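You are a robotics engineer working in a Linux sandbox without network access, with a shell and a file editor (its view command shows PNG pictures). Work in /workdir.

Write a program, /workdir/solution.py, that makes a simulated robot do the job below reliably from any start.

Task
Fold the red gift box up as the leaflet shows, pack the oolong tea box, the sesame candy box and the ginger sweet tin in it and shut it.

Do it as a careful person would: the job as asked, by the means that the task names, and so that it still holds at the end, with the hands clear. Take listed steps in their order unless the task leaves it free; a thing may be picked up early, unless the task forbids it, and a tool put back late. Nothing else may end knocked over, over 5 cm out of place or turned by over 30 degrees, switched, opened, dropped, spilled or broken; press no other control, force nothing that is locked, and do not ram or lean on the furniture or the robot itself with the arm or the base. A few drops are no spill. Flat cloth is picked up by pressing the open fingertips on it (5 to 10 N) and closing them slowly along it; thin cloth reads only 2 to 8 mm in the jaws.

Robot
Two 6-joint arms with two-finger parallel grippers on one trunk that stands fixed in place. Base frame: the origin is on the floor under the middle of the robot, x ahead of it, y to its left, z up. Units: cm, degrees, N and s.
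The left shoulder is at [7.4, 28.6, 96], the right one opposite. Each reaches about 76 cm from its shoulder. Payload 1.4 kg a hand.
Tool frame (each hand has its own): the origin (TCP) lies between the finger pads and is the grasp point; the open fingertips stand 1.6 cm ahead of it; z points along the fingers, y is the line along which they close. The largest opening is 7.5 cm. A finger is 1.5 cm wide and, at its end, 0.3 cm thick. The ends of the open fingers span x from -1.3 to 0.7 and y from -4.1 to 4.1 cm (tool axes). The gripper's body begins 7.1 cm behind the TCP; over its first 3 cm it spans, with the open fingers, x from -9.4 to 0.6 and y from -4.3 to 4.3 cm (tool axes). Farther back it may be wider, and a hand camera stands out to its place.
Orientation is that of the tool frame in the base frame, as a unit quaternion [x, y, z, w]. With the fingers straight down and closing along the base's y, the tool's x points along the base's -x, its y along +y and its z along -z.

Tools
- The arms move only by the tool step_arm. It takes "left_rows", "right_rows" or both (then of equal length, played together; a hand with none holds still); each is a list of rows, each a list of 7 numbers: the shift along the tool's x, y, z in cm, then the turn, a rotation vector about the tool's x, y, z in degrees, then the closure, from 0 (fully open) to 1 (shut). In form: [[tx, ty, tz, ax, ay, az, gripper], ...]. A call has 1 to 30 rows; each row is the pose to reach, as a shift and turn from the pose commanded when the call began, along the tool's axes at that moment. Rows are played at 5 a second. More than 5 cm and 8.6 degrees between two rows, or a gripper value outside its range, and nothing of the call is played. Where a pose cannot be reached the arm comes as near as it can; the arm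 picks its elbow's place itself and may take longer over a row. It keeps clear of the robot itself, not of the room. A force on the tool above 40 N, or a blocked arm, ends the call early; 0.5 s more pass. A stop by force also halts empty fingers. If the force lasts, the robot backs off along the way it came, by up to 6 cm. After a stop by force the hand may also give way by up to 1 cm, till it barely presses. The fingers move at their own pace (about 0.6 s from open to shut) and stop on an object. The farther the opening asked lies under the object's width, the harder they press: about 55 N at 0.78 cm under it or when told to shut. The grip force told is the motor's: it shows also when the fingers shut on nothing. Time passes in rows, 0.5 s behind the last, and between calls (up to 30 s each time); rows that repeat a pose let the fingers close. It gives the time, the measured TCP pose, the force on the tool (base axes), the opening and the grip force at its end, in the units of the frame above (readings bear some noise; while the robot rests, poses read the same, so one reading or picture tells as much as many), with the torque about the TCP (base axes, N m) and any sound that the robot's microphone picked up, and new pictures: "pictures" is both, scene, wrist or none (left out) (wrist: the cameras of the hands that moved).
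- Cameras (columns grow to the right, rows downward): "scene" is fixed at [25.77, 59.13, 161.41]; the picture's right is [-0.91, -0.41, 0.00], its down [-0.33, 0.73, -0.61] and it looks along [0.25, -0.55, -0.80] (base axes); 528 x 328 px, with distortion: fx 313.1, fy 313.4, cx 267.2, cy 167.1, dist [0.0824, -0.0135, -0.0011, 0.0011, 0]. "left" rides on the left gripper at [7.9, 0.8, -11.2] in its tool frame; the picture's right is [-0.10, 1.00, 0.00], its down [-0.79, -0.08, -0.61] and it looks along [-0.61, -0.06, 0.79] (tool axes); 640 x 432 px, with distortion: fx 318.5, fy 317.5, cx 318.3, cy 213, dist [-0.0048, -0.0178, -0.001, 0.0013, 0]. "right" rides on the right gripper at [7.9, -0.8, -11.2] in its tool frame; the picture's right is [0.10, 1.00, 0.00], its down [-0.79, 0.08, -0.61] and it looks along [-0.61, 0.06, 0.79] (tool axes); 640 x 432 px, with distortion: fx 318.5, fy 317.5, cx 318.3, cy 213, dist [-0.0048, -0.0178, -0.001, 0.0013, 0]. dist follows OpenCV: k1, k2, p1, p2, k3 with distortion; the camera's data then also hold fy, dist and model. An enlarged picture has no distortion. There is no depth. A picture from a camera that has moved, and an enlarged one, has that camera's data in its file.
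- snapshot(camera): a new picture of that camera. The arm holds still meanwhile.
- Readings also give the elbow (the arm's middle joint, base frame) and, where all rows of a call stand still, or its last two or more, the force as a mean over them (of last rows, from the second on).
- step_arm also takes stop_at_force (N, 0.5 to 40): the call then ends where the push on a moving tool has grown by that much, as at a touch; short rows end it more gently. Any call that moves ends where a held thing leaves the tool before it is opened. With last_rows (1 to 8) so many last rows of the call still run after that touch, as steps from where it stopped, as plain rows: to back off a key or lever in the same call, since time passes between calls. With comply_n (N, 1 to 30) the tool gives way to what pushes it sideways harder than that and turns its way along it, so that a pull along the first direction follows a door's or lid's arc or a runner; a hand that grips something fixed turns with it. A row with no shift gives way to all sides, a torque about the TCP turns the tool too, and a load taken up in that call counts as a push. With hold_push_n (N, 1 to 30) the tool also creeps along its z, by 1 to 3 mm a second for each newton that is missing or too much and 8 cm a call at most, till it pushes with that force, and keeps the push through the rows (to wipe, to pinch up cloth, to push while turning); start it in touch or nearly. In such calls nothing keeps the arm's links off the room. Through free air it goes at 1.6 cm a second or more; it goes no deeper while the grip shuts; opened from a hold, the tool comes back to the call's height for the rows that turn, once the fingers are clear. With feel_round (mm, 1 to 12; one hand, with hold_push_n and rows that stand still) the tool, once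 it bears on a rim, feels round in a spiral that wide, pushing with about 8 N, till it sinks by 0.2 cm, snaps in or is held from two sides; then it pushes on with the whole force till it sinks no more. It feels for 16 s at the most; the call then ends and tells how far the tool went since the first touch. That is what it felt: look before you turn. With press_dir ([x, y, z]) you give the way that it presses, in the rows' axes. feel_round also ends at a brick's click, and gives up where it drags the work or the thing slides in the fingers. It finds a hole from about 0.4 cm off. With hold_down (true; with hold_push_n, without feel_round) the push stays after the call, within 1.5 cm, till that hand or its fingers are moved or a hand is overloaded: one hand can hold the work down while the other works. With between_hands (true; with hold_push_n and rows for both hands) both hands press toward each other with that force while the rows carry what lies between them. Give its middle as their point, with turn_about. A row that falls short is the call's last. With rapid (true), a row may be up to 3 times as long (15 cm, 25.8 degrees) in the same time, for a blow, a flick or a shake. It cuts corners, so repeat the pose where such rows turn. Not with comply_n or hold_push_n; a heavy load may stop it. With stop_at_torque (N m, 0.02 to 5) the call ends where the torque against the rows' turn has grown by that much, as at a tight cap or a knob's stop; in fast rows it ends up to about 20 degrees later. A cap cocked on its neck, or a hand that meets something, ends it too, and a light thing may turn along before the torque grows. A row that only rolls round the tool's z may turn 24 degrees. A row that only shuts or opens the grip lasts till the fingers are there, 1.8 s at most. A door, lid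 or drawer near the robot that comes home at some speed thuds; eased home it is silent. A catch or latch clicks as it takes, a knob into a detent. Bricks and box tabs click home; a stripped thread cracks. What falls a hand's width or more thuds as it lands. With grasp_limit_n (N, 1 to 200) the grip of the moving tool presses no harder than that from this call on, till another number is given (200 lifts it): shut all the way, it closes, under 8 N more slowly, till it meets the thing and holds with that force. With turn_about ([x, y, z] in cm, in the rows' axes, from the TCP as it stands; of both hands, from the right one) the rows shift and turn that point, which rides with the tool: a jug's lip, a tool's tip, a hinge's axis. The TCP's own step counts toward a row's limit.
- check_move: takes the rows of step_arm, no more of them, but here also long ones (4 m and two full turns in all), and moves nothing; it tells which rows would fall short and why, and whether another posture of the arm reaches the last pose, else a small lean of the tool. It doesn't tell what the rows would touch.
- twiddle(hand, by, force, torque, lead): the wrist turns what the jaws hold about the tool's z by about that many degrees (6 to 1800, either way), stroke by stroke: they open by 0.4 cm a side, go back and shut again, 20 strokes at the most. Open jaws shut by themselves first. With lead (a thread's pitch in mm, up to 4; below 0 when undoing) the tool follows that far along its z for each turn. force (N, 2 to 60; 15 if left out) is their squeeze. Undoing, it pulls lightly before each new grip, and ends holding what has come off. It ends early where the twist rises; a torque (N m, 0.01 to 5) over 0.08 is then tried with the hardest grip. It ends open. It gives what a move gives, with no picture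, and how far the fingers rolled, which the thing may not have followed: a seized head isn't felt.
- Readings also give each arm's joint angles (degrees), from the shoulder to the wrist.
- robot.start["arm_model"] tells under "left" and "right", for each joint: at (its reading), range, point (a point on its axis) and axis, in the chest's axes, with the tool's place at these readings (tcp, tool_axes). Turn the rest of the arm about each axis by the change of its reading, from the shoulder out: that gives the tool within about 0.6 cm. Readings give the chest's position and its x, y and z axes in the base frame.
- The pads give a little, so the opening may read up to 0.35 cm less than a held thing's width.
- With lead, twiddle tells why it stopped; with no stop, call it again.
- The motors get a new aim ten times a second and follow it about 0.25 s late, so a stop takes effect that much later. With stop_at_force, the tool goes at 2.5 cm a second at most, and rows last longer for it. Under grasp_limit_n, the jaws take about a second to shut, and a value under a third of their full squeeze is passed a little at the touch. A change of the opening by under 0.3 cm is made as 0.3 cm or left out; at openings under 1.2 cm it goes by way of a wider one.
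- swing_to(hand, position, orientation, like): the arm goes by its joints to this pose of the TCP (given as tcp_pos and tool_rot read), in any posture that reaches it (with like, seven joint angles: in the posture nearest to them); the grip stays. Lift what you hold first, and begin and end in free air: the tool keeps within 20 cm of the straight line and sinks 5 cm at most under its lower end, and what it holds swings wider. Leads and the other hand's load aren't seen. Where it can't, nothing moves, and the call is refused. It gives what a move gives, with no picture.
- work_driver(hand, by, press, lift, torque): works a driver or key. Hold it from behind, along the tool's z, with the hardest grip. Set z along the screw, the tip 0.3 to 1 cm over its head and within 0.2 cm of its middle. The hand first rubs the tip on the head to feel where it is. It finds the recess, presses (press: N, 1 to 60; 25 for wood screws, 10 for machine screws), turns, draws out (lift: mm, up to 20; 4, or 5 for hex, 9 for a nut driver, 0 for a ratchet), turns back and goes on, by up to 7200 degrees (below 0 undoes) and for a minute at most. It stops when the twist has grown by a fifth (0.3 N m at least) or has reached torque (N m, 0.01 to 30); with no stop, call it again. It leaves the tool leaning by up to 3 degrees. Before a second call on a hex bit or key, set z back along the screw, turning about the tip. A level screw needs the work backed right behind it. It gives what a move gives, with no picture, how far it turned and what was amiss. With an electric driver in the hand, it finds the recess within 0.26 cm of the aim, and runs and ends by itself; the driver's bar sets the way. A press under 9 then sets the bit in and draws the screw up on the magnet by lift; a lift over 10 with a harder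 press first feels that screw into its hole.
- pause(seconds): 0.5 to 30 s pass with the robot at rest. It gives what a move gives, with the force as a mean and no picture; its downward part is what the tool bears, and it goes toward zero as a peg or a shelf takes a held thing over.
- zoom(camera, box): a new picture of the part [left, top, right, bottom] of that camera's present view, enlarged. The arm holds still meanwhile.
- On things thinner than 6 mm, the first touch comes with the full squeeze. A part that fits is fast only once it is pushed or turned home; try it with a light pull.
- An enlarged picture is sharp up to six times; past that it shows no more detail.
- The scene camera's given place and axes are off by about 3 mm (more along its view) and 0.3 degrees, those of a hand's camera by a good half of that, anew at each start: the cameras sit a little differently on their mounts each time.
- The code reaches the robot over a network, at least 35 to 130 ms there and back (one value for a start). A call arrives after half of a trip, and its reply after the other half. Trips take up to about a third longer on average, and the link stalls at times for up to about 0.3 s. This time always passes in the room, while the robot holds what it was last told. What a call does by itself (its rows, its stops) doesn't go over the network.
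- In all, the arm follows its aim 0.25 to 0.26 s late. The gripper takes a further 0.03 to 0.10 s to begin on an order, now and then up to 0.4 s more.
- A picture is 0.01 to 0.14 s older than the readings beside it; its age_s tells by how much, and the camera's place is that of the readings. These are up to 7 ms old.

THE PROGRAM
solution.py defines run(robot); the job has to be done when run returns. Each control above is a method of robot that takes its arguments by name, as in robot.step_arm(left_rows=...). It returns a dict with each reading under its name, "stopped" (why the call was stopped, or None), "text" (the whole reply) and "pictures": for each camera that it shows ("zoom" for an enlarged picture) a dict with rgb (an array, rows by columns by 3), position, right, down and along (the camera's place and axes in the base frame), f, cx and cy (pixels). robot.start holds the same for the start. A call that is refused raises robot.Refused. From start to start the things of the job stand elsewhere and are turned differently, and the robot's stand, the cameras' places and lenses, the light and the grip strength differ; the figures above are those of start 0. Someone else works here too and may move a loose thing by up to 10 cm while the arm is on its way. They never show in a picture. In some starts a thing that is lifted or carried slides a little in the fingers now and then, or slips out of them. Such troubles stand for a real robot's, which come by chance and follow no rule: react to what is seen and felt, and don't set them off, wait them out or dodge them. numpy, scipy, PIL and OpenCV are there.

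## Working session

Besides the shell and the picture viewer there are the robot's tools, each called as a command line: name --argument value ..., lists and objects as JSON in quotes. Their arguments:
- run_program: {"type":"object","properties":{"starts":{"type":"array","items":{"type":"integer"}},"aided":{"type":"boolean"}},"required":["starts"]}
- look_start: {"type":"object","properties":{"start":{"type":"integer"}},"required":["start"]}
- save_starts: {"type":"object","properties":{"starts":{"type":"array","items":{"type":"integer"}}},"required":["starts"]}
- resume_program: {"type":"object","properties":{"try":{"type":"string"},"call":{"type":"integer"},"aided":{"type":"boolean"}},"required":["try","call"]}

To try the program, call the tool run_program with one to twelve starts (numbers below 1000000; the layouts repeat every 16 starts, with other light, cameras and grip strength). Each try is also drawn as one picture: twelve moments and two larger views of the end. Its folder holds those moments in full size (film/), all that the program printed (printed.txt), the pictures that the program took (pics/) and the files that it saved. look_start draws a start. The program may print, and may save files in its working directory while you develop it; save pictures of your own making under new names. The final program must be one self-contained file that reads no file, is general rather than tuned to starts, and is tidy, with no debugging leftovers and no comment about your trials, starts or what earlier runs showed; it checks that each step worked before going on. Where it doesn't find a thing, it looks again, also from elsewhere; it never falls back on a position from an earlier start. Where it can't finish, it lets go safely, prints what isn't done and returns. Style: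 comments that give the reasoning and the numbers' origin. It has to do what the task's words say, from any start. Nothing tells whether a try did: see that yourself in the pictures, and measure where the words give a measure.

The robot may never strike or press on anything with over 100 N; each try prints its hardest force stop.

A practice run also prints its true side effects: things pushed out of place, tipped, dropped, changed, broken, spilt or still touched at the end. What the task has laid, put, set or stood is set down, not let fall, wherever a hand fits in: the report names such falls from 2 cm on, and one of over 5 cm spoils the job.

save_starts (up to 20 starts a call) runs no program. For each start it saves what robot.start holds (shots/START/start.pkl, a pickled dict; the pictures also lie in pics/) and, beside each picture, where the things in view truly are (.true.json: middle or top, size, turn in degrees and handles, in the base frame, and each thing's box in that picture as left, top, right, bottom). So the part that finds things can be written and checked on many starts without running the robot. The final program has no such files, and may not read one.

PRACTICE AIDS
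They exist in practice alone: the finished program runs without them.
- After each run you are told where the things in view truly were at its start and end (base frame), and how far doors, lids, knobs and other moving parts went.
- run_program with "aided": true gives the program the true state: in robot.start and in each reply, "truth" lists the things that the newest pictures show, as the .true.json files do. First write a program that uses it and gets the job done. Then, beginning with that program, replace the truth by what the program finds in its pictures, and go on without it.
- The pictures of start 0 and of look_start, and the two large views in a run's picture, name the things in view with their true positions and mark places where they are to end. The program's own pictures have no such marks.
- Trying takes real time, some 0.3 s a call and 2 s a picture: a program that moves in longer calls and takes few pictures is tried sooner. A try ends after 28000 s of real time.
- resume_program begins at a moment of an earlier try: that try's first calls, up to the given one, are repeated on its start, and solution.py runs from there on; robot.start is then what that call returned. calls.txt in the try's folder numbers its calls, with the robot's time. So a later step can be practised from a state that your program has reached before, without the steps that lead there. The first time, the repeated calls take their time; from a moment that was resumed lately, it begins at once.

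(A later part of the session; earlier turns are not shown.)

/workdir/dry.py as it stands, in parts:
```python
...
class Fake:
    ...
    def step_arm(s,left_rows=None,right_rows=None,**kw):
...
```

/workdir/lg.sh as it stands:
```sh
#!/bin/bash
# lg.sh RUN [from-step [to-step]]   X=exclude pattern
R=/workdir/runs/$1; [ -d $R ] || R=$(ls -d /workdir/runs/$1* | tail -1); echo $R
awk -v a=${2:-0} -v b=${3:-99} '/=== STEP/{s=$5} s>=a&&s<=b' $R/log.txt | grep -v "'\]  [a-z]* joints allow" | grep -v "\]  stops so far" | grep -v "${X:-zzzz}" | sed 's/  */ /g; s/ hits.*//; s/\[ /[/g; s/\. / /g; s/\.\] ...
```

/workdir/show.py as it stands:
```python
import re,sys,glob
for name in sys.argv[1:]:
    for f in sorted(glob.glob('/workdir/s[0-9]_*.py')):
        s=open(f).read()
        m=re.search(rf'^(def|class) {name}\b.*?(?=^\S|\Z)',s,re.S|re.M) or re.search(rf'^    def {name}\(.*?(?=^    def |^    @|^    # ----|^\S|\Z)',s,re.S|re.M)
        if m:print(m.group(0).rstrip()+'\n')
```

```bash
cd /workdir && cat s6_pack.py
```

```text
# -------------------------------------------------------------------------------------- packing

PADS = vec(0, 0, .9)    # the middle of the pads' bearing on a low thing, in the tool frame
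HOLD = 1.15             # its height over the thing's bottom, which leaves the tips 0.5 cm clear
WINGS = 8.7             # the lid's wings come down just beyond this X, at either end
PACK_PLACE = (40, 12, -122)


class Item:
    """A thing to pack: its size, and the spot in the box over which the hand lets it go.

    The three lie side by side, clear of where the wings and the tuck flap will come down; none may
    reach further to the right than its `limit`. The fingers thicken upward, so near a wall the
    hand has to lean away from it by `lean`.
    """

    def __init__(self, name, colour, size, spot, limit, lean):
        self.name, self.colour, self.size = name, colour, size
        self.spot, self.limit, self.lean = spot, limit, lean
        self.round = size[0] == size[1]
        self.place = None       # x, y, z of the middle of its bottom, and its heading
        self.level = None       # the height of what it lies on
        self.tilt = None        # of the hand that brings it into the box
        self.plans = []         # heading, tilt and lean of the grasps that have come to nothing
        self.missed = []        # places at which the hand's camera has not found it

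    def outline(self):
        if self.round:
            return self.size[0] / 2 * np.c_[cos(np.arange(0, 360, 15)), sin(np.arange(0, 360, 15))]
        return rectangle(*self.size[:2])

    def corners(self, place):
        flat = self.outline() @ rot_z(place[3])[:2, :2].T
        return np.vstack([np.c_[flat, np.full(len(flat), z)] for z in (0, self.size[2])]) + place[:3]


def items():
    return [Item('oolong tea box', 'green', (11.5, 4.6, 2.2), (-1, 2.9), WINGS, 17),
            Item('sesame candy box', 'yellow', (10, 4.4, 1.8), (-3.2, -2.1), 2.9, -17),
            Item('ginger sweet tin', 'orange', (4.9, 4.9, 1.8), (5.4, -1.7), WINGS, -14)]


def patch(view, item, expected):
    """The item's silhouette: the hull of its colour's blob near `expected`, which fills in print
    and glare. Glare turns the tin's lid pink, and its gold rim reads as yellow."""
    mask = view.colour(item.colour)
    if item.round:
        mask = np.maximum(mask, view.colour('pink') * cv2.dilate(expected, np.ones((9, 9), np.uint8)))
    mask = cv2.morphologyEx(mask, cv2.MORPH_OPEN, np.ones((3, 3), np.uint8))
    if item.round:
        mask = np.maximum(mask, view.colour('yellow') * cv2.dilate(mask, np.ones((15, 15), np.uint8)))
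    count, labels = cv2.connectedComponents(np.uint8(cv2.morphologyEx(mask, cv2.MORPH_CLOSE, np.ones((5, 5)))))
    nearness = np.exp(-cv2.distanceTransform(1 - expected, cv2.DIST_L2, 3) / 60)
    weights = np.bincount(labels.ravel(), (mask * nearness).ravel(), count)[1:]
    inside = np.bincount(labels.ravel(), expected.ravel(), count) / np.bincount(labels.ravel(), None, count).clip(1)
    silhouette = np.zeros(mask.shape, np.uint8)
    if count > 1:
        blobs = [1 + weights.argmax(), *(1 + np.flatnonzero(inside[1:] > .8))]
        cv2.fillConvexPoly(silhouette, cv2.convexHull(cv2.findNonZero(np.uint8(np.isin(labels, blobs)))), 1)
    return silhouette


def off_rim(tray, points):
    """How far points lie outside the tray's rim; negative on the tray."""
    return (np.abs((points[..., :2] - tray[:2]) @ rot_z(tray[2])[:2, :2]) - (8, 12)).max(-1)


def search_item(b, item, views, reach):
    """Look for the item's colour and shape on the table, up to `reach` cm from the tray."""
    beside_box = (np.abs((MAP - b.box.place[:2]) @ b.box.R[:2, :2]) > (12, 8)).any(2)
    where = (MAP[..., 0] > b.edge + 1) & (MAP[..., 1] > -48) & (off_rim(b.tray, MAP) < reach) & beside_box
    for place in item.missed:
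        where &= np.linalg.norm(MAP - place[:2], axis=2) > 5
    seen = np.max([view.from_above(view.colour(item.colour), 2) for view in views], 0) * where
    place, match = best_match(seen, -.3 * seen, [item.outline()], [0] if item.round else range(0, 180, 6))
    if match < .25:
        return False
    item.place = vec(*place[:2], TABLE + (.4 if off_rim(b.tray, place) < 0 else .15), place[2])
    item.level = item.place[2]
    return True


def fit_item(item, view, play=.9):
    """Fit the item's outline to its silhouette; tells whether the two agree. Its size in the picture
    gives its height too, within `play` cm of the expected, which makes up for the arm's own error."""
    camera = view.camera()

    def covered(points):
        hull = cv2.convexHull(np.int32(16 * project(camera, points).clip(-999, 1999)))
        return cv2.fillConvexPoly(np.zeros(view.red.shape, np.uint8), hull, 1, shift=4)

    def cost(place):
        """One less the overlap of the two, over their union. Glare may hide the top's colour."""
        corners = item.corners(place)
        outline, top = covered(corners), covered(corners[len(corners) // 2:])
        both, glare = cv2.countNonZero(outline & mask), cv2.countNonZero(top & ~mask)
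        union = cv2.countNonZero(outline) + cv2.countNonZero(mask) - both - .8 * glare
        off = abs(place[2] - item.level)
        return 1 - both / max(union, 1) + .01 * off ** 2 + max(off - play, 0)

    place, ray = item.place.copy(), item.place[:3] - camera['position']
    flat = [(1, 0, 0, 0), (0, 1, 0, 0)] + [(0, 0, 0, 10)] * (not item.round)
    for axes, sizes in ((flat, (3, 1.5, .7, .3)), (flat + [(*ray / np.linalg.norm(ray), 0)], (.6, .3, .15, .07))):
        mask = patch(view, item, covered(item.corners(place)))
        place = descend(cost, place, axes, sizes)
    if cost(place) > (.4 if play else .55) or mask.sum() < 300:
        return False
    item.place = place
    return True


def over_item(item, heading, tilt, lean, height=0, width=6.6):
    """The right hand astride the item, its camera toward `heading` and its fingers tilted away.
    Higher up it keeps to the camera's side, which brings the whole item into the picture."""
    heading += 0 if item.round else wrap(item.place[3] - heading, 180)
    R = rot_z(heading) @ rot_x(lean) @ aimed(180, tilt, 0)
    place = item.place[:3] + rot_z(heading) @ (ramp(height, (1, 0), (8, 4)), 0, HOLD + height)
    return Goal(place - R @ PADS, R, closure_for(width))


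def into_box(b, item, tilt, spot, width):
    """The way down into the box: through its middle, then aside and leaning, until the item's
    lower edge touches the floor. Tilted, the hand's broad back clears the left wall."""
    low = 2 * HALF_CARD + HOLD * cos(item.lean) + item.size[1] / 2 * abs(sin(item.lean))
    return [b.at((spot[0], y, z), rot_x(lean) @ aimed(180, tilt, 0), closure_for(width), PADS)
            for y, z, lean in ((-.8, 12, 4), (.2 * spot[1], 8, .2 * item.lean), (.6 * spot[1], 5.5, .6 * item.lean),
                               (spot[1], 4.2, item.lean), (spot[1], low, item.lean))]


def hand_gaps(b, goal, frames):
    """How well the right hand fits at a goal: its reach, and its room to the box, the trunk, the
    things on the table and the furniture."""
    q, miss = b.arm['right'].solve(goal.p, goal.R)
    S = b.arm['right'].spheres(q, goal.closure)
    return [b.arm['right'].slack(q) / 5 - 4 * miss, panel_gap(frames, S) + .5, 1.5 * trunk_gap(S),
            (S[20:, 2] - S[20:, 3]).min() - TABLE - 2.6, furniture_gap(b.edge, S)]


def plan_grasp(b, item):
    """The heading, tilt and lean of the hand at the tray and its tilt in the box that suit both
    places best. Where the two tilts differ, the item comes level in the fingers as it is set down."""
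    frames = b.box.frames()
    walls = {name: frame for name, frame in frames.items() if 'wall' in name}       # the lid gives way

    def cost(goals, panels):
        """Gaps under 2 cm count; those under 0.5 cm are within the arm's own error, and count far more."""
        gaps = np.array([hand_gaps(b, goal, panels) for goal in goals]).min(0)
        return (np.maximum(2 - gaps, 0) ** 2).sum() + 12 * np.maximum(.5 - gaps[[0, 2, 4]], 0).sum()

    placing = {tilt: cost(into_box(b, item, tilt, item.spot, item.size[1] + 1), walls) for tilt in range(15, 41, 5)}
    headings = range(0, 360, 30) if item.round else (item.place[3], item.place[3] + 180)
    plans = []
    for plan in itertools.product(headings, range(10, 41, 5), (0, 10, -10, 15, -15)):
        _, tilt, lean = plan
        goal = over_item(item, *plan)
        tips = goal.p + np.outer((3.7, -3.7), goal.R[:, 1])     # must not land on the tray's rim
        on_rim = max(3 - np.abs(off_rim(b.tray, tips) + .3).min(), 0)
        tried = sum(np.exp(-np.linalg.norm(wrap(vec(*plan) - old) / (50, 12, 25))) for old in item.plans)
        in_box, later = min((placing[t] + .02 * (t - tilt) ** 2, t) for t in placing)
        # Much tilt spoils the camera's view, and with much lean one finger stands on the tray.
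        slant = .02 * (abs(lean) + tilt) + .01 * max(tilt - 28, 0) ** 2 + 5 * (abs(lean) > 10)
        plans.append((in_box + slant + .7 * on_rim ** 2 + 6 * tried, plan, later))
    best = (np.inf,)
    for known, plan, later in sorted(plans):    # the arm's reach takes long to work out, so it comes last
        if known < best[0]:
            best = min(best, (known + cost([over_item(item, *plan, z) for z in (0, 4, 8)], frames), plan, later))
    return best[1:]


def find_item(b, item):
    """Search the scene and the right hand's view; failing that, look again from elsewhere.
    Tells whether the item is seen on the tray or the table."""
    x, y = b.tray[:2]
    lookouts = [(min(x, 46) - 9, y, 100), (32, -30, 98), (36, -12, 104), (30, -42, 100)]
    for place in (None, *lookouts):
        if place:
            b.travel('right', Goal(place, DOWN, 0))
        views = [b.view('scene'), b.view('right')]
        if any(search_item(b, item, views, reach) for reach in ((1, 12, 40) if place else (1,))):
            return True
    missed, item.missed = item.missed, []
    return bool(missed) and find_item(b, item)


def pick(b, item):
    """Home in on the item with the hand's camera and lift it with a light grip."""
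    def over(*how):
        return over_item(item, *plan, *how)

    def shift():
        """By how much a new picture moves the item's corners; None if it does not show the item."""
        before = item.corners(item.place)
        if fit_item(item, b.view('right')):
            return np.abs(item.corners(item.place) - before).max()

    for _ in range(4):      # till it is seen where it was expected
        plan, tilt = plan_grasp(b, item)
        b.travel('right', over(8))
        moved = shift()
        if moved is None or moved < 3:
            break
    for _ in range(4):
        if moved is not None and moved < 5:
            b.track('right', over(3.2), speed=2)
            moved = shift()
        if moved is None or moved < .7:
            break
    if moved is None or moved > 1.5:
        item.missed += [item.place] * (moved is None)
        item.place = None
        return
    b.track('right', over(2.8), over(1), over(0), speed=1.2)
    if b.pose('right')[0][2] < over(0).p[2] + .8:       # else a finger has landed on something
        b.move('right', *[over(0, 0)] * 8, grasp_limit_n=9)
    if abs(b.width('right') - item.size[1]) > .7:
        item.plans.append(plan)
        b.relax('right')
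        b.move('right', *[over(0)] * 3, over(8))
        item.place = None
        return
    p, R, item.tilt = over(0).p, over(0).R, tilt
    b.load['right'] = [(*R.T @ (corner - p), .3) for corner in item.corners(item.place)]
    b.move('right', over(1, 0), over(5, 0), speed=1.5)
    if b.width('right') < item.size[1] - 1:
        raise Dropped


def let_item_go(b, item, spot, rise=0):
    """Slide the item along the floor till the hand is over the spot, open, and leave the box."""
    held, opened = ([goal.shifted((0, 0, rise)) for goal in into_box(b, item, item.tilt, spot, width)]
                    for width in (0, item.size[1] + 1.1))
    b.track('right', held[-1], held[-1], speed=1)
    b.load['right'] = []
    b.move('right', *[opened[-1]] * 4)
    b.move('right', *opened[-2::-1], speed=1.5)
    b.relax('right')


def set_down(b, item):
    """Carry the item into the box, allowing for any slip in the fingers, and let it go."""
    b.approach('right', lambda: into_box(b, item, item.tilt, item.spot, 0)[0])
    p, R = b.pose('right')
    unslipped = vec(*p + R @ PADS - (0, 0, HOLD), b.box.place[2])
    item.place, item.level = unslipped.copy(), unslipped[2]
    fit_item(item, b.view('right'))
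    if b.width('right') < 1:
        raise Dropped
    tipped = abs(item.place[3] - unslipped[3]) > 8      # the fit takes it for level, and so turns it
    along, _, up = np.clip((item.place - unslipped)[:3] @ b.box.R, (-2, 0, -.8), (2, 0, 0)) * (not tipped)
    spot = item.spot[0] - along * (not item.round), item.spot[1]    # the fingers hide too much of the tin
    # A long box goes down midway between the side walls, where it has room to come level if it has
    # tipped in the fingers. The hand then has to give way as the box pivots on its lower end.
    way = into_box(b, item, item.tilt, spot if item.round else (-1, spot[1]), 0)
    b.track('right', *[goal.shifted((0, 0, -up)) for goal in way[1:]], speed=1.5)
    bottom = way[-1].shifted((0, 0, -up))
    for _ in range(5):
        lag = (b.pose('right')[0] - bottom.p) @ b.box.R
        if lag[2] < .9:
            break
        b.relax('right')
        bottom = bottom.shifted(np.clip(lag[0], -.7, .7) * b.box.R[:, 0])
        b.move('right', Goal(bottom.p, bottom.R, force=vec(0, 0, -5)), speed=1)
    let_item_go(b, item, spot, -up)


def look_in(b, item=None):
    """Look down into the box, which also sets the arm's offsets right for working in it."""
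    b.approach('right', lambda: over_box(b, item))
    b.look('right')


def over_box(b, item=None):
    """The camera looks ahead of the fingers, so for the box's right end it has to stand further back."""
    x, tilt = (5, 9) if item and item.spot[0] > 0 else (2.5, 14)
    return b.at((x, -1, 13), rot_x(4) @ aimed(180, tilt, 0), 0, PADS)


def lies_in_box(b, item):
    """Whether the item is seen on the box's floor."""
    look_in(b, item)
    item.place = vec(*b.box.origin + b.box.R @ (*item.spot, 2 * HALF_CARD), b.box.place[2])
    item.level = item.place[2]
    if fit_item(item, b.view('right'), play=0) and (np.abs((item.place[:3] - b.box.origin) @ b.box.R)[:2] < (9, 6)).all():
        return True
    item.place = None
    return False


def bring_in(b, item):
    """An item that slips out on the way is found and picked up again."""
    for _ in range(10):
        try:
            if not b.load['right']:
                if item.place is None and not find_item(b, item):
                    if item.tilt and lies_in_box(b, item):
                        return
                    raise Stuck(f'the {item.name} is nowhere to be seen')
                pick(b, item)
            if b.load['right']:
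                set_down(b, item)
                if lies_in_box(b, item):
                    return
        except (Dropped, Bumped):
            if abs(b.width('right') - item.size[1]) > .7 or not b.load['right']:
                b.load['right'], item.place = [], None
            near_box = np.linalg.norm(b.tip('right')[:2]) < 18
            b.back_off('right')
            if near_box and item.tilt and not b.load['right'] and lies_in_box(b, item):
                return
    raise Stuck(f'the {item.name} cannot be brought into the box')


def slide_item(b, item):
    """Take the item again where it lies in the box, and slide it to its spot."""
    x, y, _ = (item.place[:3] - b.box.origin) @ b.box.R
    at = x if item.round else np.clip(x, -3, 1)
    way = into_box(b, item, item.tilt, (at, y - ramp(item.lean, (-17, -.4), (17, .4))), item.size[1] + 1.6)
    b.travel('right', way[0])
    b.track('right', *way[1:], speed=1.5)
    b.move('right', *[Goal(way[-1].p, way[-1].R, 1)] * 8, grasp_limit_n=9)
    let_item_go(b, item, (at + item.spot[0] - x, item.spot[1]))


def pack(b, item):
    """See that the item lies in the box, and within its part of the floor."""
    for _ in range(3):
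        if not (item.tilt and lies_in_box(b, item)):
            bring_in(b, item)
        x = (item.corners(item.place) - b.box.origin) @ b.box.R[:, 0]
        if -WINGS < x.min() and x.max() < item.limit:
            return
        attempt(b, 'right', slide_item, item)


def check_packing(b, things):
    """One thing may have pushed another aside."""
    for item in things[:-1]:
        item.limit = WINGS
        pack(b, item)


def make_ready(b):
    """Turn the box so that the right arm reaches into it along its length."""
    keys = [('right', into_box(b, item, 25, item.spot, 0)[i]) for item in items() for i in (0, -1)]
    keys += [('right', over_box(b)), ('right', Grip.pose(b.box, 'right', True))]
    hold(b, 'right', b.best_place(PACK_PLACE, keys), wide=True)
    let_go(b)
    look_in(b)
```

```bash
cd /workdir && python3 pic.py 3 520 091_start137 730 734 736 748 750 759 766 && grep -n "tray" runs/091_start137/log.txt | head
```

```text
4:   7    5.8 blank True [ 44.3  25.5 -74.3] [ 43.3  26.1 -74. ] tray [ 41. -19.  48.] edge 22.5
24:  29   33.6 blank True [ 40.5  15.  -31. ] [ 39.5  15.7 -31. ] tray [ 41. -19.  48.] edge 22.5
41:  49   54.8 blank True [ 46.3  14.7 -16.8] [ 45.3  15.4 -17. ] tray [ 41. -19.  48.] edge 22.5
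53:  64   70.3 blank True [44.9 15.1 -2.8] [43.9 15.7 -3. ] tray [ 41. -19.  48.] edge 22.5
```

View /workdir/v.png

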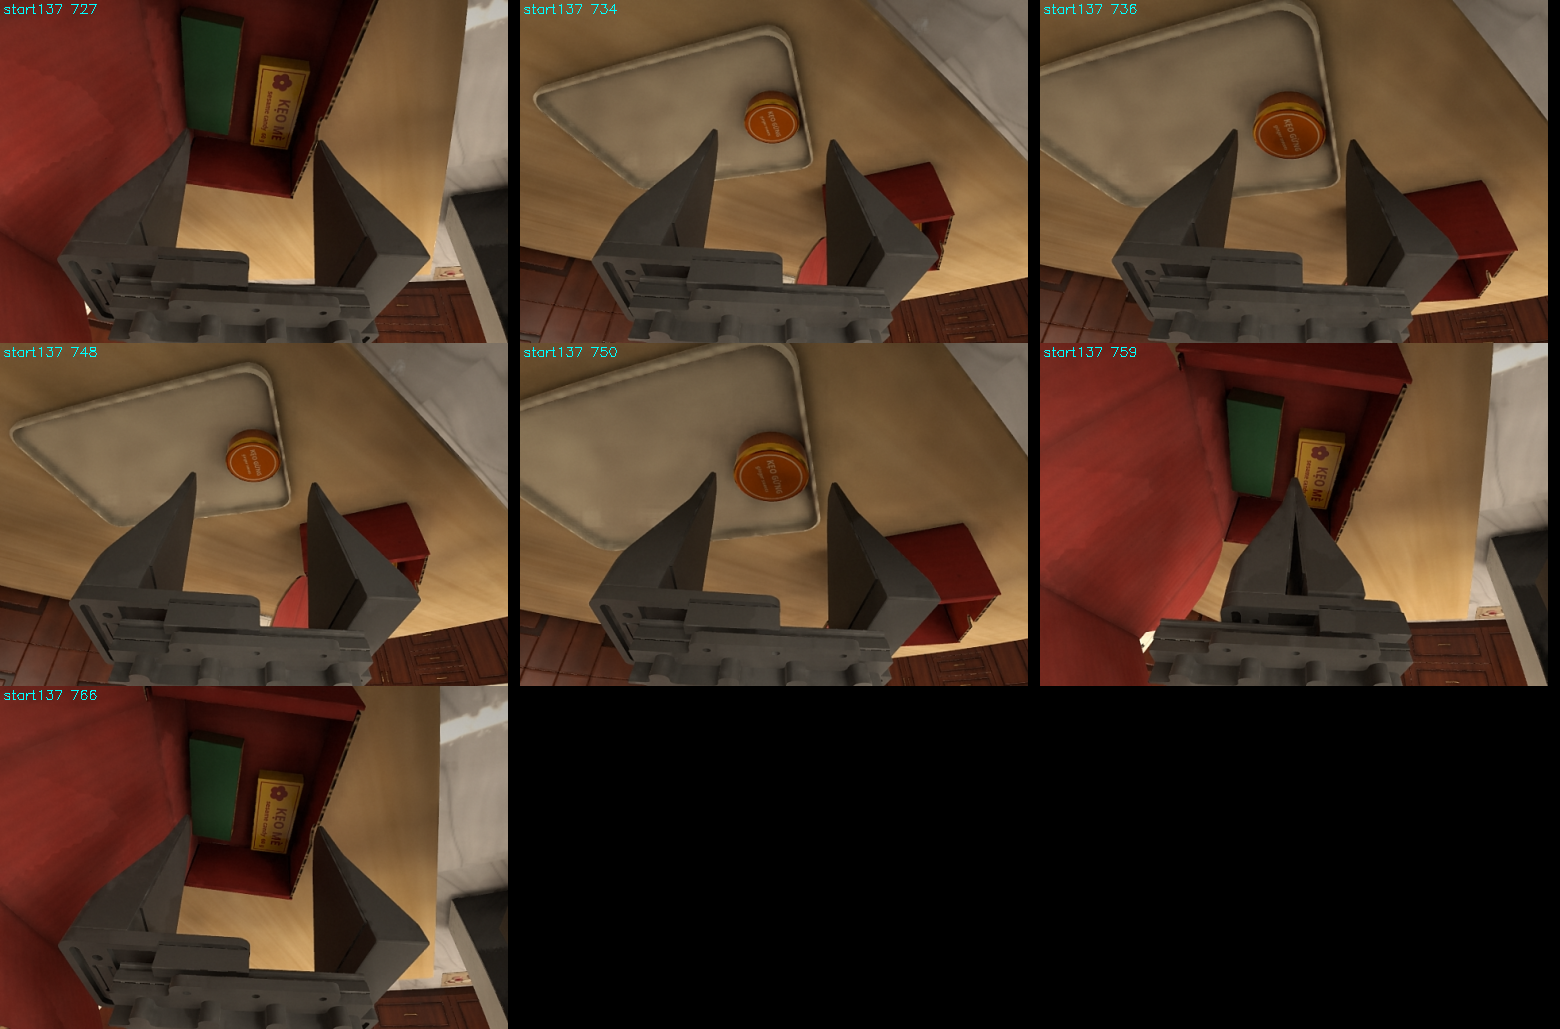

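```bash
cd /workdir && N=110 W=200 X="zzzz" ./lg.sh 091_start129 15 15; python3 show.py shut open_lid before_tuck hold let_go attempt
```

```text
/workdir/runs/091_start129
1005  === STEP 15 shut real 2547
1005  place one_try:2325 [41 11 -92]
1006  go press:1401 l tip [-3.7 -6.5 3.3] goal [-3.4 -6.2 3.9] F [-0.5 -0.7 13.2] w 0.20 g 60
1007  see hold:1436 [41.5 11.5 -91.4] err [0.2 -0.3 -0.7] Lwalltop=89(80) Linner=90(99) Rwalltop=90(86) Rinner=90(94)
1008  go release:1411 l tip [-3.5 -6.4 3.5] goal [-3.4 -6.3 3.9] F [-1.2 0.3 4.4] w 0.20 g 60
1009  go release:1411 l tip [-3.6 -6.4 3.5] goal [-3.4 -6.4 3.9] F [1.7 2.4 3.9] w 0.20 g 60
1010  go release:1413 l tip [-3.4 -6.4 3.5] goal [-3.4 -6.4 3.9] F [-0.8 -0.3 1.7] w 0.20 g 60
1011  go release:1414 l tip [-3.4 -6.4 3.5] goal [-3.4 -6.4 3.9] F [-0.2 1 -0.5] w 4.47 g 0
1012  go release:1415 l tip [-3.4 -7.2 10.4] goal [-3.3 -6.9 11 ] F [0.4 0.2 -2.5] w 4.47 g 0
1013  go let_go:1422 l tip [-26 -10.1 20.1] goal [-26.5 -10.5 20.5] F [0.4 -0.1 -0.3] w 4.47 g 0
1014  go close_lid:2249 l tip [0.2 15.3 24.6] goal [-0 15.3 24.7] F [0.9 5.2 1.7] w 7.48 g 0
1017  see close_lid:2249 [41.4 11.6 -91.4] err [0.1 -0.2 -0.7] lid=-23(-20) tuckflap=58(54) Lwalltop=89(80) Linner=90(99) Rwalltop=90(86) Rinner=90(94)
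1018  go close_lid:2253 l tip [0.3 13.6 22.9] goal [-0 13.7 23.3] F [1.2 6.3 1.8] w 7.48 g 0
1019  go close_lid:2255 l tip [0.3 12.6 22.4] goal [0 12.9 22.8] F [1.5 4.3 3.1] w 7.45 g 0
1020  go close_lid:2255 l tip [0.2 11.1 21.7] goal [0 12.1 22.3] F [1.5 3.1 4.3] w 7.45 g 0
1021  go close_lid:2255 l tip [0 10.7 21.4] goal [-0 11.4 21.5] F [0.2 -1.8 3.2] w 7.45 g 0
1022  go close_lid:2255 l tip [-0 10.6 20.6] goal [0 10.4 20.6] F [-0.9 -0.4 4.7] w 7.45 g 0
1023  go close_lid:2255 l tip [0 10.3 20 ] goal [0 9.7 20 ] F [0.8 2.3 5.2] w 7.45 g 0
1024  go close_lid:2255 l tip [-0 10 19.6] goal [0 9.2 19.5] F [-0.2 -2 4.1] w 7.45 g 0
1025  go close_lid:2257 l tip [0.1 8.4 19.2] goal [-0 7.8 19.4] F [1.1 2.5 6.5] w 4.67 g 0
1026  go close_lid:2261 l tip [0.1 8.3 19.2] goal [0 7.1 19.1] F [1 -1.4 5.4] w 4.35 g 0
1027  go close_lid:2261 l tip [0.1 6.2 18.8] goal [0 6.2 18.5] F [0.7 2.1 6 ] w 4.06 g 0
1028  go close_lid:2261 l tip [-0 4.7 17.9] goal [-0 5.4 18.1] F [0.7 -4.5 4.7] w 4.06 g 0
1029  go close_lid:2263 l tip [-0.1 3.3 17.3] goal [-0 4.3 17.6] F [0.6 -2.8 4.9] w 4.09 g 1
1030  go close_lid:2263 l tip [-0 2.8 17 ] goal [0 3.2 17 ] F [1.1 -0.4 4.6] w 4.09 g 1
1031  go close_lid:2263 l tip [0 1.5 16.3] goal [0 2.1 16.6] F [1.1 3.2 5.2] w 4.09 g 1
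1032  go close_lid:2263 l tip [-0 0.8 16 ] goal [0 1.2 16.1] F [0.9 1 6.3] w 4.09 g 1
1033  go close_lid:2263 l tip [-0.1 -0.2 15.3] goal [-0 0.2 15.5] F [0.4 0.6 4.4] w 4.09 g 1
1034  go close_lid:2263 l tip [-0.2 -0.9 14.5] goal [-0 -0.6 14.8] F [0.1 -0.7 4.7] w 4.09 g 2
1035  go close_lid:2263 l tip [-0.1 -1.4 13.8] goal [0 -1.4 14 ] F [1 1.8 3.6] w 4.09 g 2
1036  go close_lid:2263 l tip [-0.2 -1.9 13.1] goal [0 -2.1 13.1] F [1.4 0.9 1.8] w 4.09 g 1
1037  go close_lid:2263 l tip [-0.1 -2.5 12.1] goal [-0 -2.6 12.2] F [1.1 0.3 2.8] w 4.09 g 1
1038  go close_lid:2263 l tip [-0.1 -3 11.3] goal [0 -3 11.4] F [-0.2 0.6 4.2] w 4.09 g 2
1040  see close_lid:2265 [42 11.8 -91.4] err [0.1 -0 0.3] lid=61(58) tuckflap=104(104) Lwalltop=89(80) Linner=90(99) Rwalltop=90(86) Rinner=90(94)
1040  learn close_lid:2265 left
1041  go give_up:2245 l tip [0.7 -2.3 12.8] goal [0.1 -3.6 11.3] F [-0.6 -1 3 ] w 7.48 g 0
1042  go give_up:2246 l tip [0.7 -2.6 13.1] goal [0.5 -2.6 13.2] F [2 -0.3 2.2] w 7.48 g 0
1043  go give_up:2246 l tip [0.7 -2.6 13.1] goal [0.5 -2.6 13.2] F [-0.2 -0.3 2.3] w 7.48 g 0
1044  go give_up:2246 l tip [-4 -8.1 21 ] goal [-4 -7.9 21.7] F [0.5 -0.2 -1.6] w 7.48 g 0
1046  see shut:2331 [43.1 11.4 -90.1] err [0.1 -0.1 -0.3] lid=30(29) tuckflap=64(64) Lwalltop=89(80) Linner=90(99) Rwalltop=90(86)
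1046  place open_lid:2305 [41 11 -92]
1047  go __init__:1357 r tip [2.4 -5.4 12.6] goal [3.2 -6.5 11.2] F [-0.2 1.6 1.7] w 4.47 g 0
1049  see __init__:1357 [43.1 11.5 -90.1] err [0.1 -0 -0.3] front=90(89) lid=31(61) Lwalltop=89(80) Linner=90(100) Rwalltop=90(86) Rinner=90(94)
1049  learn __init__:1357 right
1050  go __init__:1359 r tip [1 -4.5 7.8] goal [3.3 -6.4 3.9] F [1.3 -1.9 6.1] w 4.49 g 1
1051  go __init__:1360 r tip [0.4 -5.2 7.9] goal [3.3 -6.4 3.9] F [0.6 -0.8 7 ] w 0.00 g 34
1052  go release:1411 r tip [0.5 -5.3 7.8] goal [3.3 -6.4 3.9] F [0.5 -4.5 12.9] w 0.00 g 34
1053  go release:1411 r tip [0.6 -5.4 7.5] goal [3.3 -6.5 3.9] F [1.5 -3.4 16.3] w 0.00 g 34
1054  go release:1413 r tip [0.4 -5.2 7.9] goal [3.3 -6.5 3.9] F [-0.7 -0.7 6.2] w 0.00 g 34
1055  go release:1414 r tip [0.4 -5.9 7.7] goal [3.3 -6.5 3.9] F [-1.6 -2.3 5.9] w 4.47 g 0
1056  go release:1415 r tip [3.1 -7 10.7] goal [3.3 -7 11 ] F [1.1 -0.4 -0.7] w 4.47 g 0
1058  go let_go:1422 r tip [41.7 -10.8 19.9] goal [40.9 -11.5 20.2] F [0.1 1.4 1.3] w 4.47 g 0
1060  see hold:1440 [45.7 11.6 -90.1] err [0.1 -0.1 -0.4] front=90(91) lid=31(55) tuckflap=64(55) Lwalltop=89(80) Linner=90(100) Rwalltop=90(85) Rinner=90(94)
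1061  go __init__:1357 r tip [3.2 -6 11.5] goal [3.3 -6.5 11.2] F [1.2 -2 0.7] w 4.47 g 0
1063  see __init__:1357 [45.7 11.6 -90.7] err [0.1 -0.1 -1 ] front=90(91) lid=30(68) tuckflap=64(55) Lwalltop=89(80) Linner=90(100) Rwalltop=90(85) Rinner=90(94)
1063  learn __init__:1357 right
1064  go __init__:1359 r tip [1.2 -4.6 7.7] goal [3.3 -6.4 3.9] F [0.9 0.3 6.2] w 4.47 g 1
1065  go __init__:1360 r tip [0.5 -5.1 7.9] goal [3.3 -6.4 3.9] F [0.5 -0.8 7.5] w 0.00 g 40
1066  go release:1411 r tip [0.6 -5.1 7.7] goal [3.3 -6.4 3.9] F [0.5 -2.8 11.6] w 0.00 g 40
1067  go release:1411 r tip [0.7 -5.3 7.5] goal [3.3 -6.5 3.9] F [-1.2 -1.1 14.7] w 0.00 g 40
1068  go release:1413 r tip [0.5 -5.1 7.9] goal [3.3 -6.5 3.9] F [1.1 -3.3 6.8] w 0.00 g 40
1069  go release:1414 r tip [0.4 -6 7.7] goal [3.3 -6.5 3.9] F [1 -3.8 6.4] w 4.52 g 0
1070  go release:1415 r tip [3.1 -7.2 10.7] goal [3.3 -7 11 ] F [-0.6 0.1 -0.6] w 4.52 g 0
1071  go let_go:1422 r tip [41.7 -13 20 ] goal [41.3 -13.7 20.2] F [-0 1.8 1 ] w 4.55 g 0
1074  see hold:1440 [48.2 11.8 -91.1] err [0.1 -0.1 -0.4] front=90(91) lid=32(55) tuckflap=64(55) Lwalltop=89(80) Linner=90(100) Rwalltop=90(85) Rinner=90(94)
1075  go __init__:1357 r tip [3.3 -6 11.4] goal [3.3 -6.5 11.2] F [1.1 -1.3 0.7] w 4.55 g 0
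1077  see __init__:1357 [48.3 11.9 -90.4] err [0.2 -0.1 0.4] front=90(91) lid=32(68) tuckflap=64(55) Lwalltop=89(80) Linner=90(100) Rwalltop=90(85) Rinner=90(94)
1077  learn __init__:1357 right
1078  go __init__:1359 r tip [1.3 -4.6 7.7] goal [3.3 -6.4 3.9] F [0.7 0 6.4] w 4.55 g 1
1079  go __init__:1360 r tip [0.6 -5.2 8 ] goal [3.3 -6.4 3.9] F [0.6 -1.2 6.5] w 0.03 g 1
1080  go release:1411 r tip [0.6 -5.3 7.8] goal [3.3 -6.4 3.9] F [1.4 -4.1 11.3] w 0.03 g 1
1081  go release:1411 r tip [0.8 -5.4 7.5] goal [3.3 -6.5 3.9] F [-0.7 -0.4 14.6] w 0.03 g 3
1082  go release:1413 r tip [0.6 -5.2 7.9] goal [3.3 -6.5 3.9] F [0.4 -1.9 6.8] w 0.03 g 1
1083  go release:1414 r tip [1.1 -4.6 7.6] goal [3.3 -6.5 3.9] F [1.3 0.2 4.9] w 4.47 g 0
1084  go release:1415 r tip [3.1 -6.5 10.8] goal [3.3 -7 11 ] F [1.1 -1.7 0.4] w 4.47 g 0
1085  go let_go:1422 r tip [41.9 -15.8 20 ] goal [41.5 -16.5 20.2] F [-0.4 2.3 1.1] w 4.47 g 0
1088  see hold:1440 [49 12.1 -91.6] err [0.1 -0 0.1] front=90(91) lid=33(55) tuckflap=64(51) Lwalltop=89(80) Linner=90(100) Rwalltop=90(85) Rinner=90(94)
1089  go __init__:1357 r tip [3 -5.8 11.7] goal [3.3 -6.5 11.2] F [-0.2 -0.1 0.6] w 4.47 g 0
1091  see __init__:1357 [48.6 12.2 -95 ] err [-0.3 0.1 -3.3] front=90(91) lid=34(67) tuckflap=64(51) Lwalltop=89(80) Linner=90(100) Rwalltop=90(85) Rinner=90(94)
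1091  learn __init__:1357 right
1092  go __init__:1359 r tip [1.2 -4.3 7.7] goal [3.3 -6.4 3.9] F [-0.4 -0.6 5 ] w 4.47 g 0
1093  go __init__:1360 r tip [1.4 -6.1 6.6] goal [3.3 -6.4 3.9] F [0.5 -0.8 3.7] w 0.00 g 46
1094  go release:1411 r tip [4.6 -7.9 1.5] goal [3.3 -6.4 3.9] F [-0.2 -1 1.2] w 0.00 g 46
1095  go release:1411 r tip [4.6 -7.5 1.7] goal [3.3 -6.5 3.9] F [-0.5 0.1 1.4] w 0.00 g 45
1096  go release:1413 r tip [3.8 -7.1 2.8] goal [3.3 -6.5 3.9] F [0.4 -2 -1.4] w 0.00 g 46
1097  go release:1414 r tip [3.6 -7 3.1] goal [3.3 -6.5 3.9] F [-0.1 -0.6 0.4] w 4.44 g 0
1098  go release:1415 r tip [3.4 -7.2 10.3] goal [3.3 -7 11 ] F [-1.2 1.8 -1.2] w 4.44 g 0
1100  go let_go:1422 r tip [43.5 -12.7 20 ] goal [43.1 -13.4 20.3] F [0.4 -1.4 0.1] w 4.44 g 0
1103  see hold:1440 [52.3 12.9 -84.8] err [0.2 0 -0.1] front=90(91) lid=42(44) tuckflap=66(62) Lwalltop=89(80) Linner=90(100) Rwalltop=90(85) Rinner=90(94)
1106  see hold:1440 [52.4 12.8 -84.9] err [0.2 -0.1 -0.2] front=90(91) tuckflap=66(62) Lwalltop=89(80) Linner=90(100) Rwalltop=90(85) Rinner=90(94)
1106  FAILED Stuck('the front wall slips out of the fingers')
1107  go hands_off:2713 l tip [-26.8 -18.1 20.2] goal [-27.3 -18.4 20.5] F [0.5 -3.3 -1.9] w 7.48 g 0
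1108  go hands_off:2713 r tip [40.9 -23.8 20 ] goal [40.3 -24.6 20.3] F [0.9 1.1 0.5] w 4.44 g 0
1108  === END real 2749
def shut(b):
    def one_try(choosy):
        if b.angle('lid') > 70:
            return attempt(b, 'left', press_again)
        if b.angle('lid') > 0:
            attempt(b, 'left', open_lid)
        keys = [astride(b, *angles, back=back) for *angles, back in ((79, 58, 3), (100, 115, 0), (159, 115, 0))]
        keys = [('left', goal) for goal in keys + [Grip.pose(b.box, 'left', True)]]
        hold(b, 'left', b.best_place((41, 11, -92), keys), wide=True)
        let_go(b)
        return attempt(b, 'left', close_lid, choosy)

    for tries in range(5):
        home = one_try(choosy=tries < 2)
        b.see('left', guess={'lid': (88, 30), 'tuck flap': (90, 20)}, moved=2)
        if home and b.angle('lid') > 70:        # it has not sprung up again
            b.box.angles.update({'lid': 90, 'tuck flap': 90})
            b.park('left')
            return
    raise Stuck('the lid does not stay shut')

def open_lid(b):
    """A lid that leans forward gives way before its flap does, so no V can be formed. Bend it back
    by the flap's edge; the flap opens by some 10 degrees under that push."""
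    def seen():
        return b.angle('back wall', 'lid'), b.angle('tuck flap')

    keys = [('left', before_tuck(b, 44, 50)), ('right', Grip.pose(b.box, 'right', True))]
    hold(b, 'right', b.best_place((41, 11, -92), keys), wide=True)
    b.approach('left', lambda: before_tuck(b, *seen(), 3.5), 'lid', 'tuck flap')
    lid, tuck = seen()
    way = np.linspace((lid, tuck), (44, tuck - 10), 10)
    b.track('left', *[before_tuck(b, *angles) for angles in way], speed=1.5)
    b.wait(25)
    b.relax('left')
    b.move('left', before_tuck(b, 58, tuck), before_tuck(b, 70, tuck, 2), before_tuck(b, 70, tuck, 6), speed=1.5)
    b.see('left', guess={'lid': (69 - b.angle('back wall'), 6.5), 'tuck flap': (tuck, 8)})
    b.park('left')

def before_tuck(b, lid, tuck, off=0):
    """The left hand's shut fingers before the tuck flap's free edge, reaching 2.5 cm below it."""
    edge = b.box.point('tuck flap', (-2, 32, 0), {'lid': lid - b.angle('back wall'), 'tuck flap': tuck})
    return b.at(edge + (0, -.7 - off, -2.5), rot_x(10) @ rot_y(-27) @ DOWN, 1)

def hold(b, hand, place=None, angle=90.5, wide=False):
    """Have the box held down by this hand, at the given place or where it is."""
    if b.grip and (b.grip.hand, b.grip.wide) != (hand, wide):
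        let_go(b)
    for _ in range(4):
        b.grip = b.grip or Grip(b, hand, wide)
        if b.grip.holds():
            far = place is not None and np.abs((place - b.box.place) / (1, 1, 3)).max() > 1
            if far:
                b.grip.carry(place)
            b.grip.press(angle)
            b.see(moved=3 if far else 1)
            if b.grip.holds():
                return
        let_go(b)
        b.see(hand, guess={'front wall': (88, 8)}, moved=5)
    raise Stuck('the front wall slips out of the fingers')

def let_go(b):
    if b.grip:
        grip, b.grip = b.grip, None
        grip.release()
        b.park(grip.hand)

def attempt(b, hand, action, *arguments):
    """Do one try of something; if the hand is stopped by force, draw it back and tell so."""
    try:
        return action(b, *arguments)
    except Bumped:
        b.back_off(hand)
        b.see(hand, moved=3)
        return False
```

```bash
cd /workdir && sed -n 449,454p runs/091_start134/calls.txt && cat > solution.py <<'E'
def run(robot):
    def g(tag,c,n,**k):
        r=robot.step_arm(right_rows=[[0,0,0,0,0,0,c]]*n,**k)
        print(tag,c,n,k,'t %.1f'%r['t'],r['right_width'],r['right_gripper_force'],r['right_force'],r['stopped'],[l for l in r['text'].split('\n') if 'sound' in l or 'grip ' in l or 'note' in l])
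        return r
    r=g('base',1,4,grasp_limit_n=2);print(r['text'])
    g('lim200',1,4,grasp_limit_n=200)
    g('lim2',1,4,grasp_limit_n=2)
    g('0.6',.92,4,grasp_limit_n=2)
    g('shut',1,4,grasp_limit_n=2)
    g('0.9',.88,4,grasp_limit_n=2)
    g('shut',1,6,grasp_limit_n=2)
    g('1.3',.83,4,grasp_limit_n=2)
    g('shut',1,8,grasp_limit_n=2)
    for lim in (25,35,45,60,45,60,25,35):
        g('hard',1,7,grasp_limit_n=lim)
        g('loose',1,4,grasp_limit_n=2)
E
```

```text
449 691.4 s step_arm
450 694.4 s step_arm
451 696.6 s step_arm
452 699.7 s step_arm
453 701.9 s step_arm
454 705.0 s step_arm
```

resume_program --try "091_start134" --call 452

```text
start 134: the program ran to its end; ended at 742 s after 25 calls; force stops 0; side effects: gift box front is still touched; gift box right side is still touched; gift box right inner is still touched; picture: runs/092_start134/film.png
truly, at the start (base frame, cm): red gift box middle [37.0, 29.0, 74.1], turned -52.0 degrees; oolong tea box middle [58.6, -10.9, 75.5], turned 132.0 degrees; red gift box inside top [37.3, 29.2, 74.3], turned -52.0 degrees; sesame candy box middle [52.9, -16.0, 75.3], turned 132.0 degrees; ginger sweet tin middle [47.1, -21.2, 75.3], turned 132.0 degrees; red gift box front wall middle [29.3, 22.9, 74.1], turned to 0.0 degrees (shut 90.0, open 0.0); red gift box right front ear middle [37.4, 12.9, 74.1], turned to -0.0 degrees (shut 90.0, open 0.0); red gift box right outer wall middle [45.5, 18.2, 74.1], turned to 0.0 degrees (shut 90.0, open 0.0); red gift box right wall top middle [47.8, 15.3, 74.1], turned to 0.0 degrees (shut 90.0, open 0.0); red gift box left front ear middle [21.4, 33.1, 74.1], turned to -0.0 degrees (shut 90.0, open 0.0); red gift box right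 inner wall middle [50.1, 12.4, 74.1], turned to 0.0 degrees (shut 90.0, open 0.0); red gift box back wall middle [44.7, 35.1, 74.1], turned to -0.0 degrees (shut 90.0, open 0.0); red gift box right back ear middle [52.5, 24.9, 74.1], turned to 0.0 degrees (shut 90.0, open 0.0); red gift box left outer wall middle [28.4, 39.8, 74.1], turned to 0.0 degrees (shut 90.0, open 0.0); red gift box left wall top middle [26.1, 42.7, 74.1], turned to 0.0 degrees (shut 90.0, open 0.0); red gift box left back ear middle [36.6, 45.1, 74.1], turned to 0.0 degrees (shut 90.0, open 0.0)
truly, at the end (base frame, cm): red gift box middle [43.2, 21.8, 74.1], turned -86.0 degrees; oolong tea box middle [58.6, -10.9, 75.5], turned 132.0 degrees; red gift box inside top [43.6, 21.8, 74.3], turned -86.0 degrees; sesame candy box middle [52.9, -16.0, 75.3], turned 132.0 degrees; ginger sweet tin middle [47.1, -21.2, 75.3], turned 132.0 degrees; red gift box right inner wall middle [43.9, 12.1, 77.9], turned to 119.4 degrees (shut 90.0, open 0.0); red gift box right outer wall middle [43.9, 11.5, 77.6], turned to 90.4 degrees (shut 90.0, open 0.0); red gift box right wall top middle [43.9, 11.9, 81.1], turned to 60.2 degrees (shut 90.0, open 0.0); red gift box right front ear middle [40.4, 11.6, 77.4], turned to 90.0 degrees (shut 90.0, open 0.0); red gift box right back ear middle [47.6, 12.1, 77.6], turned to 90.0 degrees (shut 90.0, open 0.0); red gift box left front ear middle [35.5, 34.2, 77.4], turned to -9.2 degrees (shut 90.0, open 0.0); red gift box front wall middle [36.8, 21.4, 77.5], turned to 89.9 degrees (shut 90.0, open 0.0); red gift box left outer wall middle [42.3, 35.5, 74.2], turned to 0.4 degrees (shut 90.0, open 0.0); red gift box back wall middle [49.8, 22.3, 77.6],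 turned to 86.8 degrees (shut 90.0, open 0.0); red gift box right lid wing middle [52.5, 10.7, 87.0], turned to 0.6 degrees (shut 90.0, open 0.0); red gift box left wall top middle [42.1, 39.3, 74.2], turned to -0.0 degrees (shut 90.0, open 0.0)
truly, parts that move: red gift box front wall turns from 90 (shut) to 0 (open) degrees: 0 at the start, 0 to 144.8 on the way, 89.9 at the end; red gift box right front ear turns from 90 (shut) to 0 (open) degrees: -0 at the start, -23.1 to 162.6 on the way, 90 at the end; red gift box right outer wall turns from 90 (shut) to 0 (open) degrees: 0 at the start, 0 to 90.6 on the way, 90.4 at the end; red gift box right wall top turns from 90 (shut) to 0 (open) degrees: 0 at the start, -0.1 to 60.2 on the way, 60.2 at the end; red gift box left front ear turns from 90 (shut) to 0 (open) degrees: -0 at the start, -23.1 to -0 on the way, -9.2 at the end; red gift box right inner wall turns from 90 (shut) to 0 (open) degrees: 0 at the start, 0 to 137.8 on the way, 119.4 at the end; red gift box back wall turns from 90 (shut) to 0 (open) degrees: -0 at the start, -0 to 153.8 on the way, 86.8 at the end; red gift box right back ear turns from 90 (shut) to 0 (open) degrees: 0 at the start, -50.3 to 154.3 on the way, 90 at the end
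[0.2, 2.8, 13.8]
left_mean force: [-0.36, 2.28, 14.43]
left_torque: [-0.27, -0.1, 0.5]
left_width: 0.21
left_gripper_force: 56.0
left_joint angles: [-5.9, 24.3, 0.0, 123.6, 35.8, 58.0, -93.5]
left_elbow: [18.82, 31.3, 120.1]
right_tcp_pos: [44.18, 11.31, 78.9]
right_tool_rot: [-0.02, 0.951, 0.003, 0.31]
right_force: [-3.7, -3.3, 6.6]
right_mean force: [-3.35, -3.53, 6.73]
right_torque: [0.14, -0.04, 0.07]
right_width: 0.81
right_gripper_force: 42.5
right_joint angles: [52.2, 60.1, 0.0, 61.0, 33.9, 117.0, 43.7]
right_elbow: [21.3, -10.31, 109.21]
right joints allow a turn about the tool's z of: [70.0, -170.0]
chest position: [-0.03, 0.01, 96.0]
chest axes: [[1.0, 0.0, 0.0003], [0.0, 1.0, 0.0002], [-0.0003, -0.0002, 1.0]]
lim200 1 4 {'grasp_limit_n': 200} t 702.5 0.81 42.7 [-3.1, -4.3, 6.2] None []
lim2 1 4 {'grasp_limit_n': 2} t 704.0 0.81 42.8 [-2.8, -3.6, 7.0] None []
0.6 0.92 4 {'grasp_limit_n': 2} t 705.4 0.81 42.8 [-3.5, -4.2, 7.1] None []
shut 1 4 {'grasp_limit_n': 2} t 706.8 0.81 42.6 [-3.1, -3.6, 6.7] None []
0.9 0.88 4 {'grasp_limit_n': 2} t 708.3 0.84 34.3 [-2.1, -2.4, 2.8] None []
shut 1 6 {'grasp_limit_n': 2} t 710.1 0.84 33.7 [-0.1, -0.2, 4.8] None []
1.3 0.83 4 {'grasp_limit_n': 2} t 711.7 1.26 0.9 [-0.1, -0.7, 2.6] None []
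shut 1 8 {'grasp_limit_n': 2} t 714.2 1.17 1.2 [0.0, -0.4, 3.2] None []
hard 1 7 {'grasp_limit_n': 25} t 716.2 0.84 26.3 [0.9, 1.7, 3.9] None []
loose 1 4 {'grasp_limit_n': 2} t 717.6 0.84 26.5 [0.7, 1.2, 4.0] None []
hard 1 7 {'grasp_limit_n': 35} t 719.7 0.84 33.0 [1.1, 0.6, 3.4] None []
loose 1 4 {'grasp_limit_n': 2} t 721.1 0.9 5.8 [0.9, 1.1, 3.2] None []
hard 1 7 {'grasp_limit_n': 45} t 723.1 0.81 55.8 [-0.2, 0.2, 4.0] None []
loose 1 4 {'grasp_limit_n': 2} t 724.6 0.9 6.0 [-2.4, -2.1, 3.4] None []
hard 1 7 {'grasp_limit_n': 60} t 726.6 0.81 55.7 [0.0, -0.2, 3.9] None []
loose 1 4 {'grasp_limit_n': 2} t 728.0 0.9 6.4 [-2.5, -3.5, 3.9] None []
hard 1 7 {'grasp_limit_n': 45} t 730.1 0.81 56.2 [0.1, 0.5, 3.8] None []
loose 1 4 {'grasp_limit_n': 2} t 731.5 0.9 6.3 [-1.7, -3.7, 3.6] None []
hard 1 7 {'grasp_limit_n': 60} t 733.5 0.81 55.4 [-0.6, 0.1, 4.3] None []
loose 1 4 {'grasp_limit_n': 2} t 735.0 0.9 6.2 [-2.4, -2.4, 2.6] None []
hard 1 7 {'grasp_limit_n': 25} t 737.0 0.87 22.2 [-2.5, -2.4, 2.7] None []
loose 1 4 {'grasp_limit_n': 2} t 738.4 0.9 6.2 [-1.6, -1.7, 3.0] None []
hard 1 7 {'grasp_limit_n': 35} t 740.5 0.84 30.7 [0.6, 0.6, 3.5] None []
loose 1 4 {'grasp_limit_n': 2} t 741.9 0.9 5.7 [-0.3, -0.4, 3.2] None []
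```

```bash
cd /workdir && cat > solution.py <<'E'
def run(robot):
    def g(w,n,lim=None):
        r=robot.step_arm(right_rows=[[0,0,0,0,0,0,1-w/7.5]]*n,**({'grasp_limit_n':lim} if lim else {}))
        print(w,n,lim,'->',r['right_width'],r['right_gripper_force'],r['stopped'] or '',end=' | ')
        return r
    g(.9,8,200);g(.9,8);g(1.0,6);g(1.1,6);g(.85,6);g(.8,6);print()
    for k in range(3):
        g(1.3,3,200);g(.8,5);g(0,6);g(.85,5);g(.85,5);print()
    for k in range(3):
        g(1.3,3,200);g(0,7,35);g(0,4,2);g(0,7,35);g(0,4,2);print()
    for k in range(2):
        g(1.3,3,200);g(0,7,45);g(0,4,2);g(0,7,45);g(0,4,2);print()
    for k in range(2):
        g(1.3,3,200);g(0,7,6);g(0,4,10);g(0,4,14);g(0,4,18);g(0,4,2);print()
    for k in range(2):
        g(1.3,3,200);g(0,7,200);g(0,4,2);g(0,7,45);g(0,4,2);print()
E
```

```text
(no output)
```

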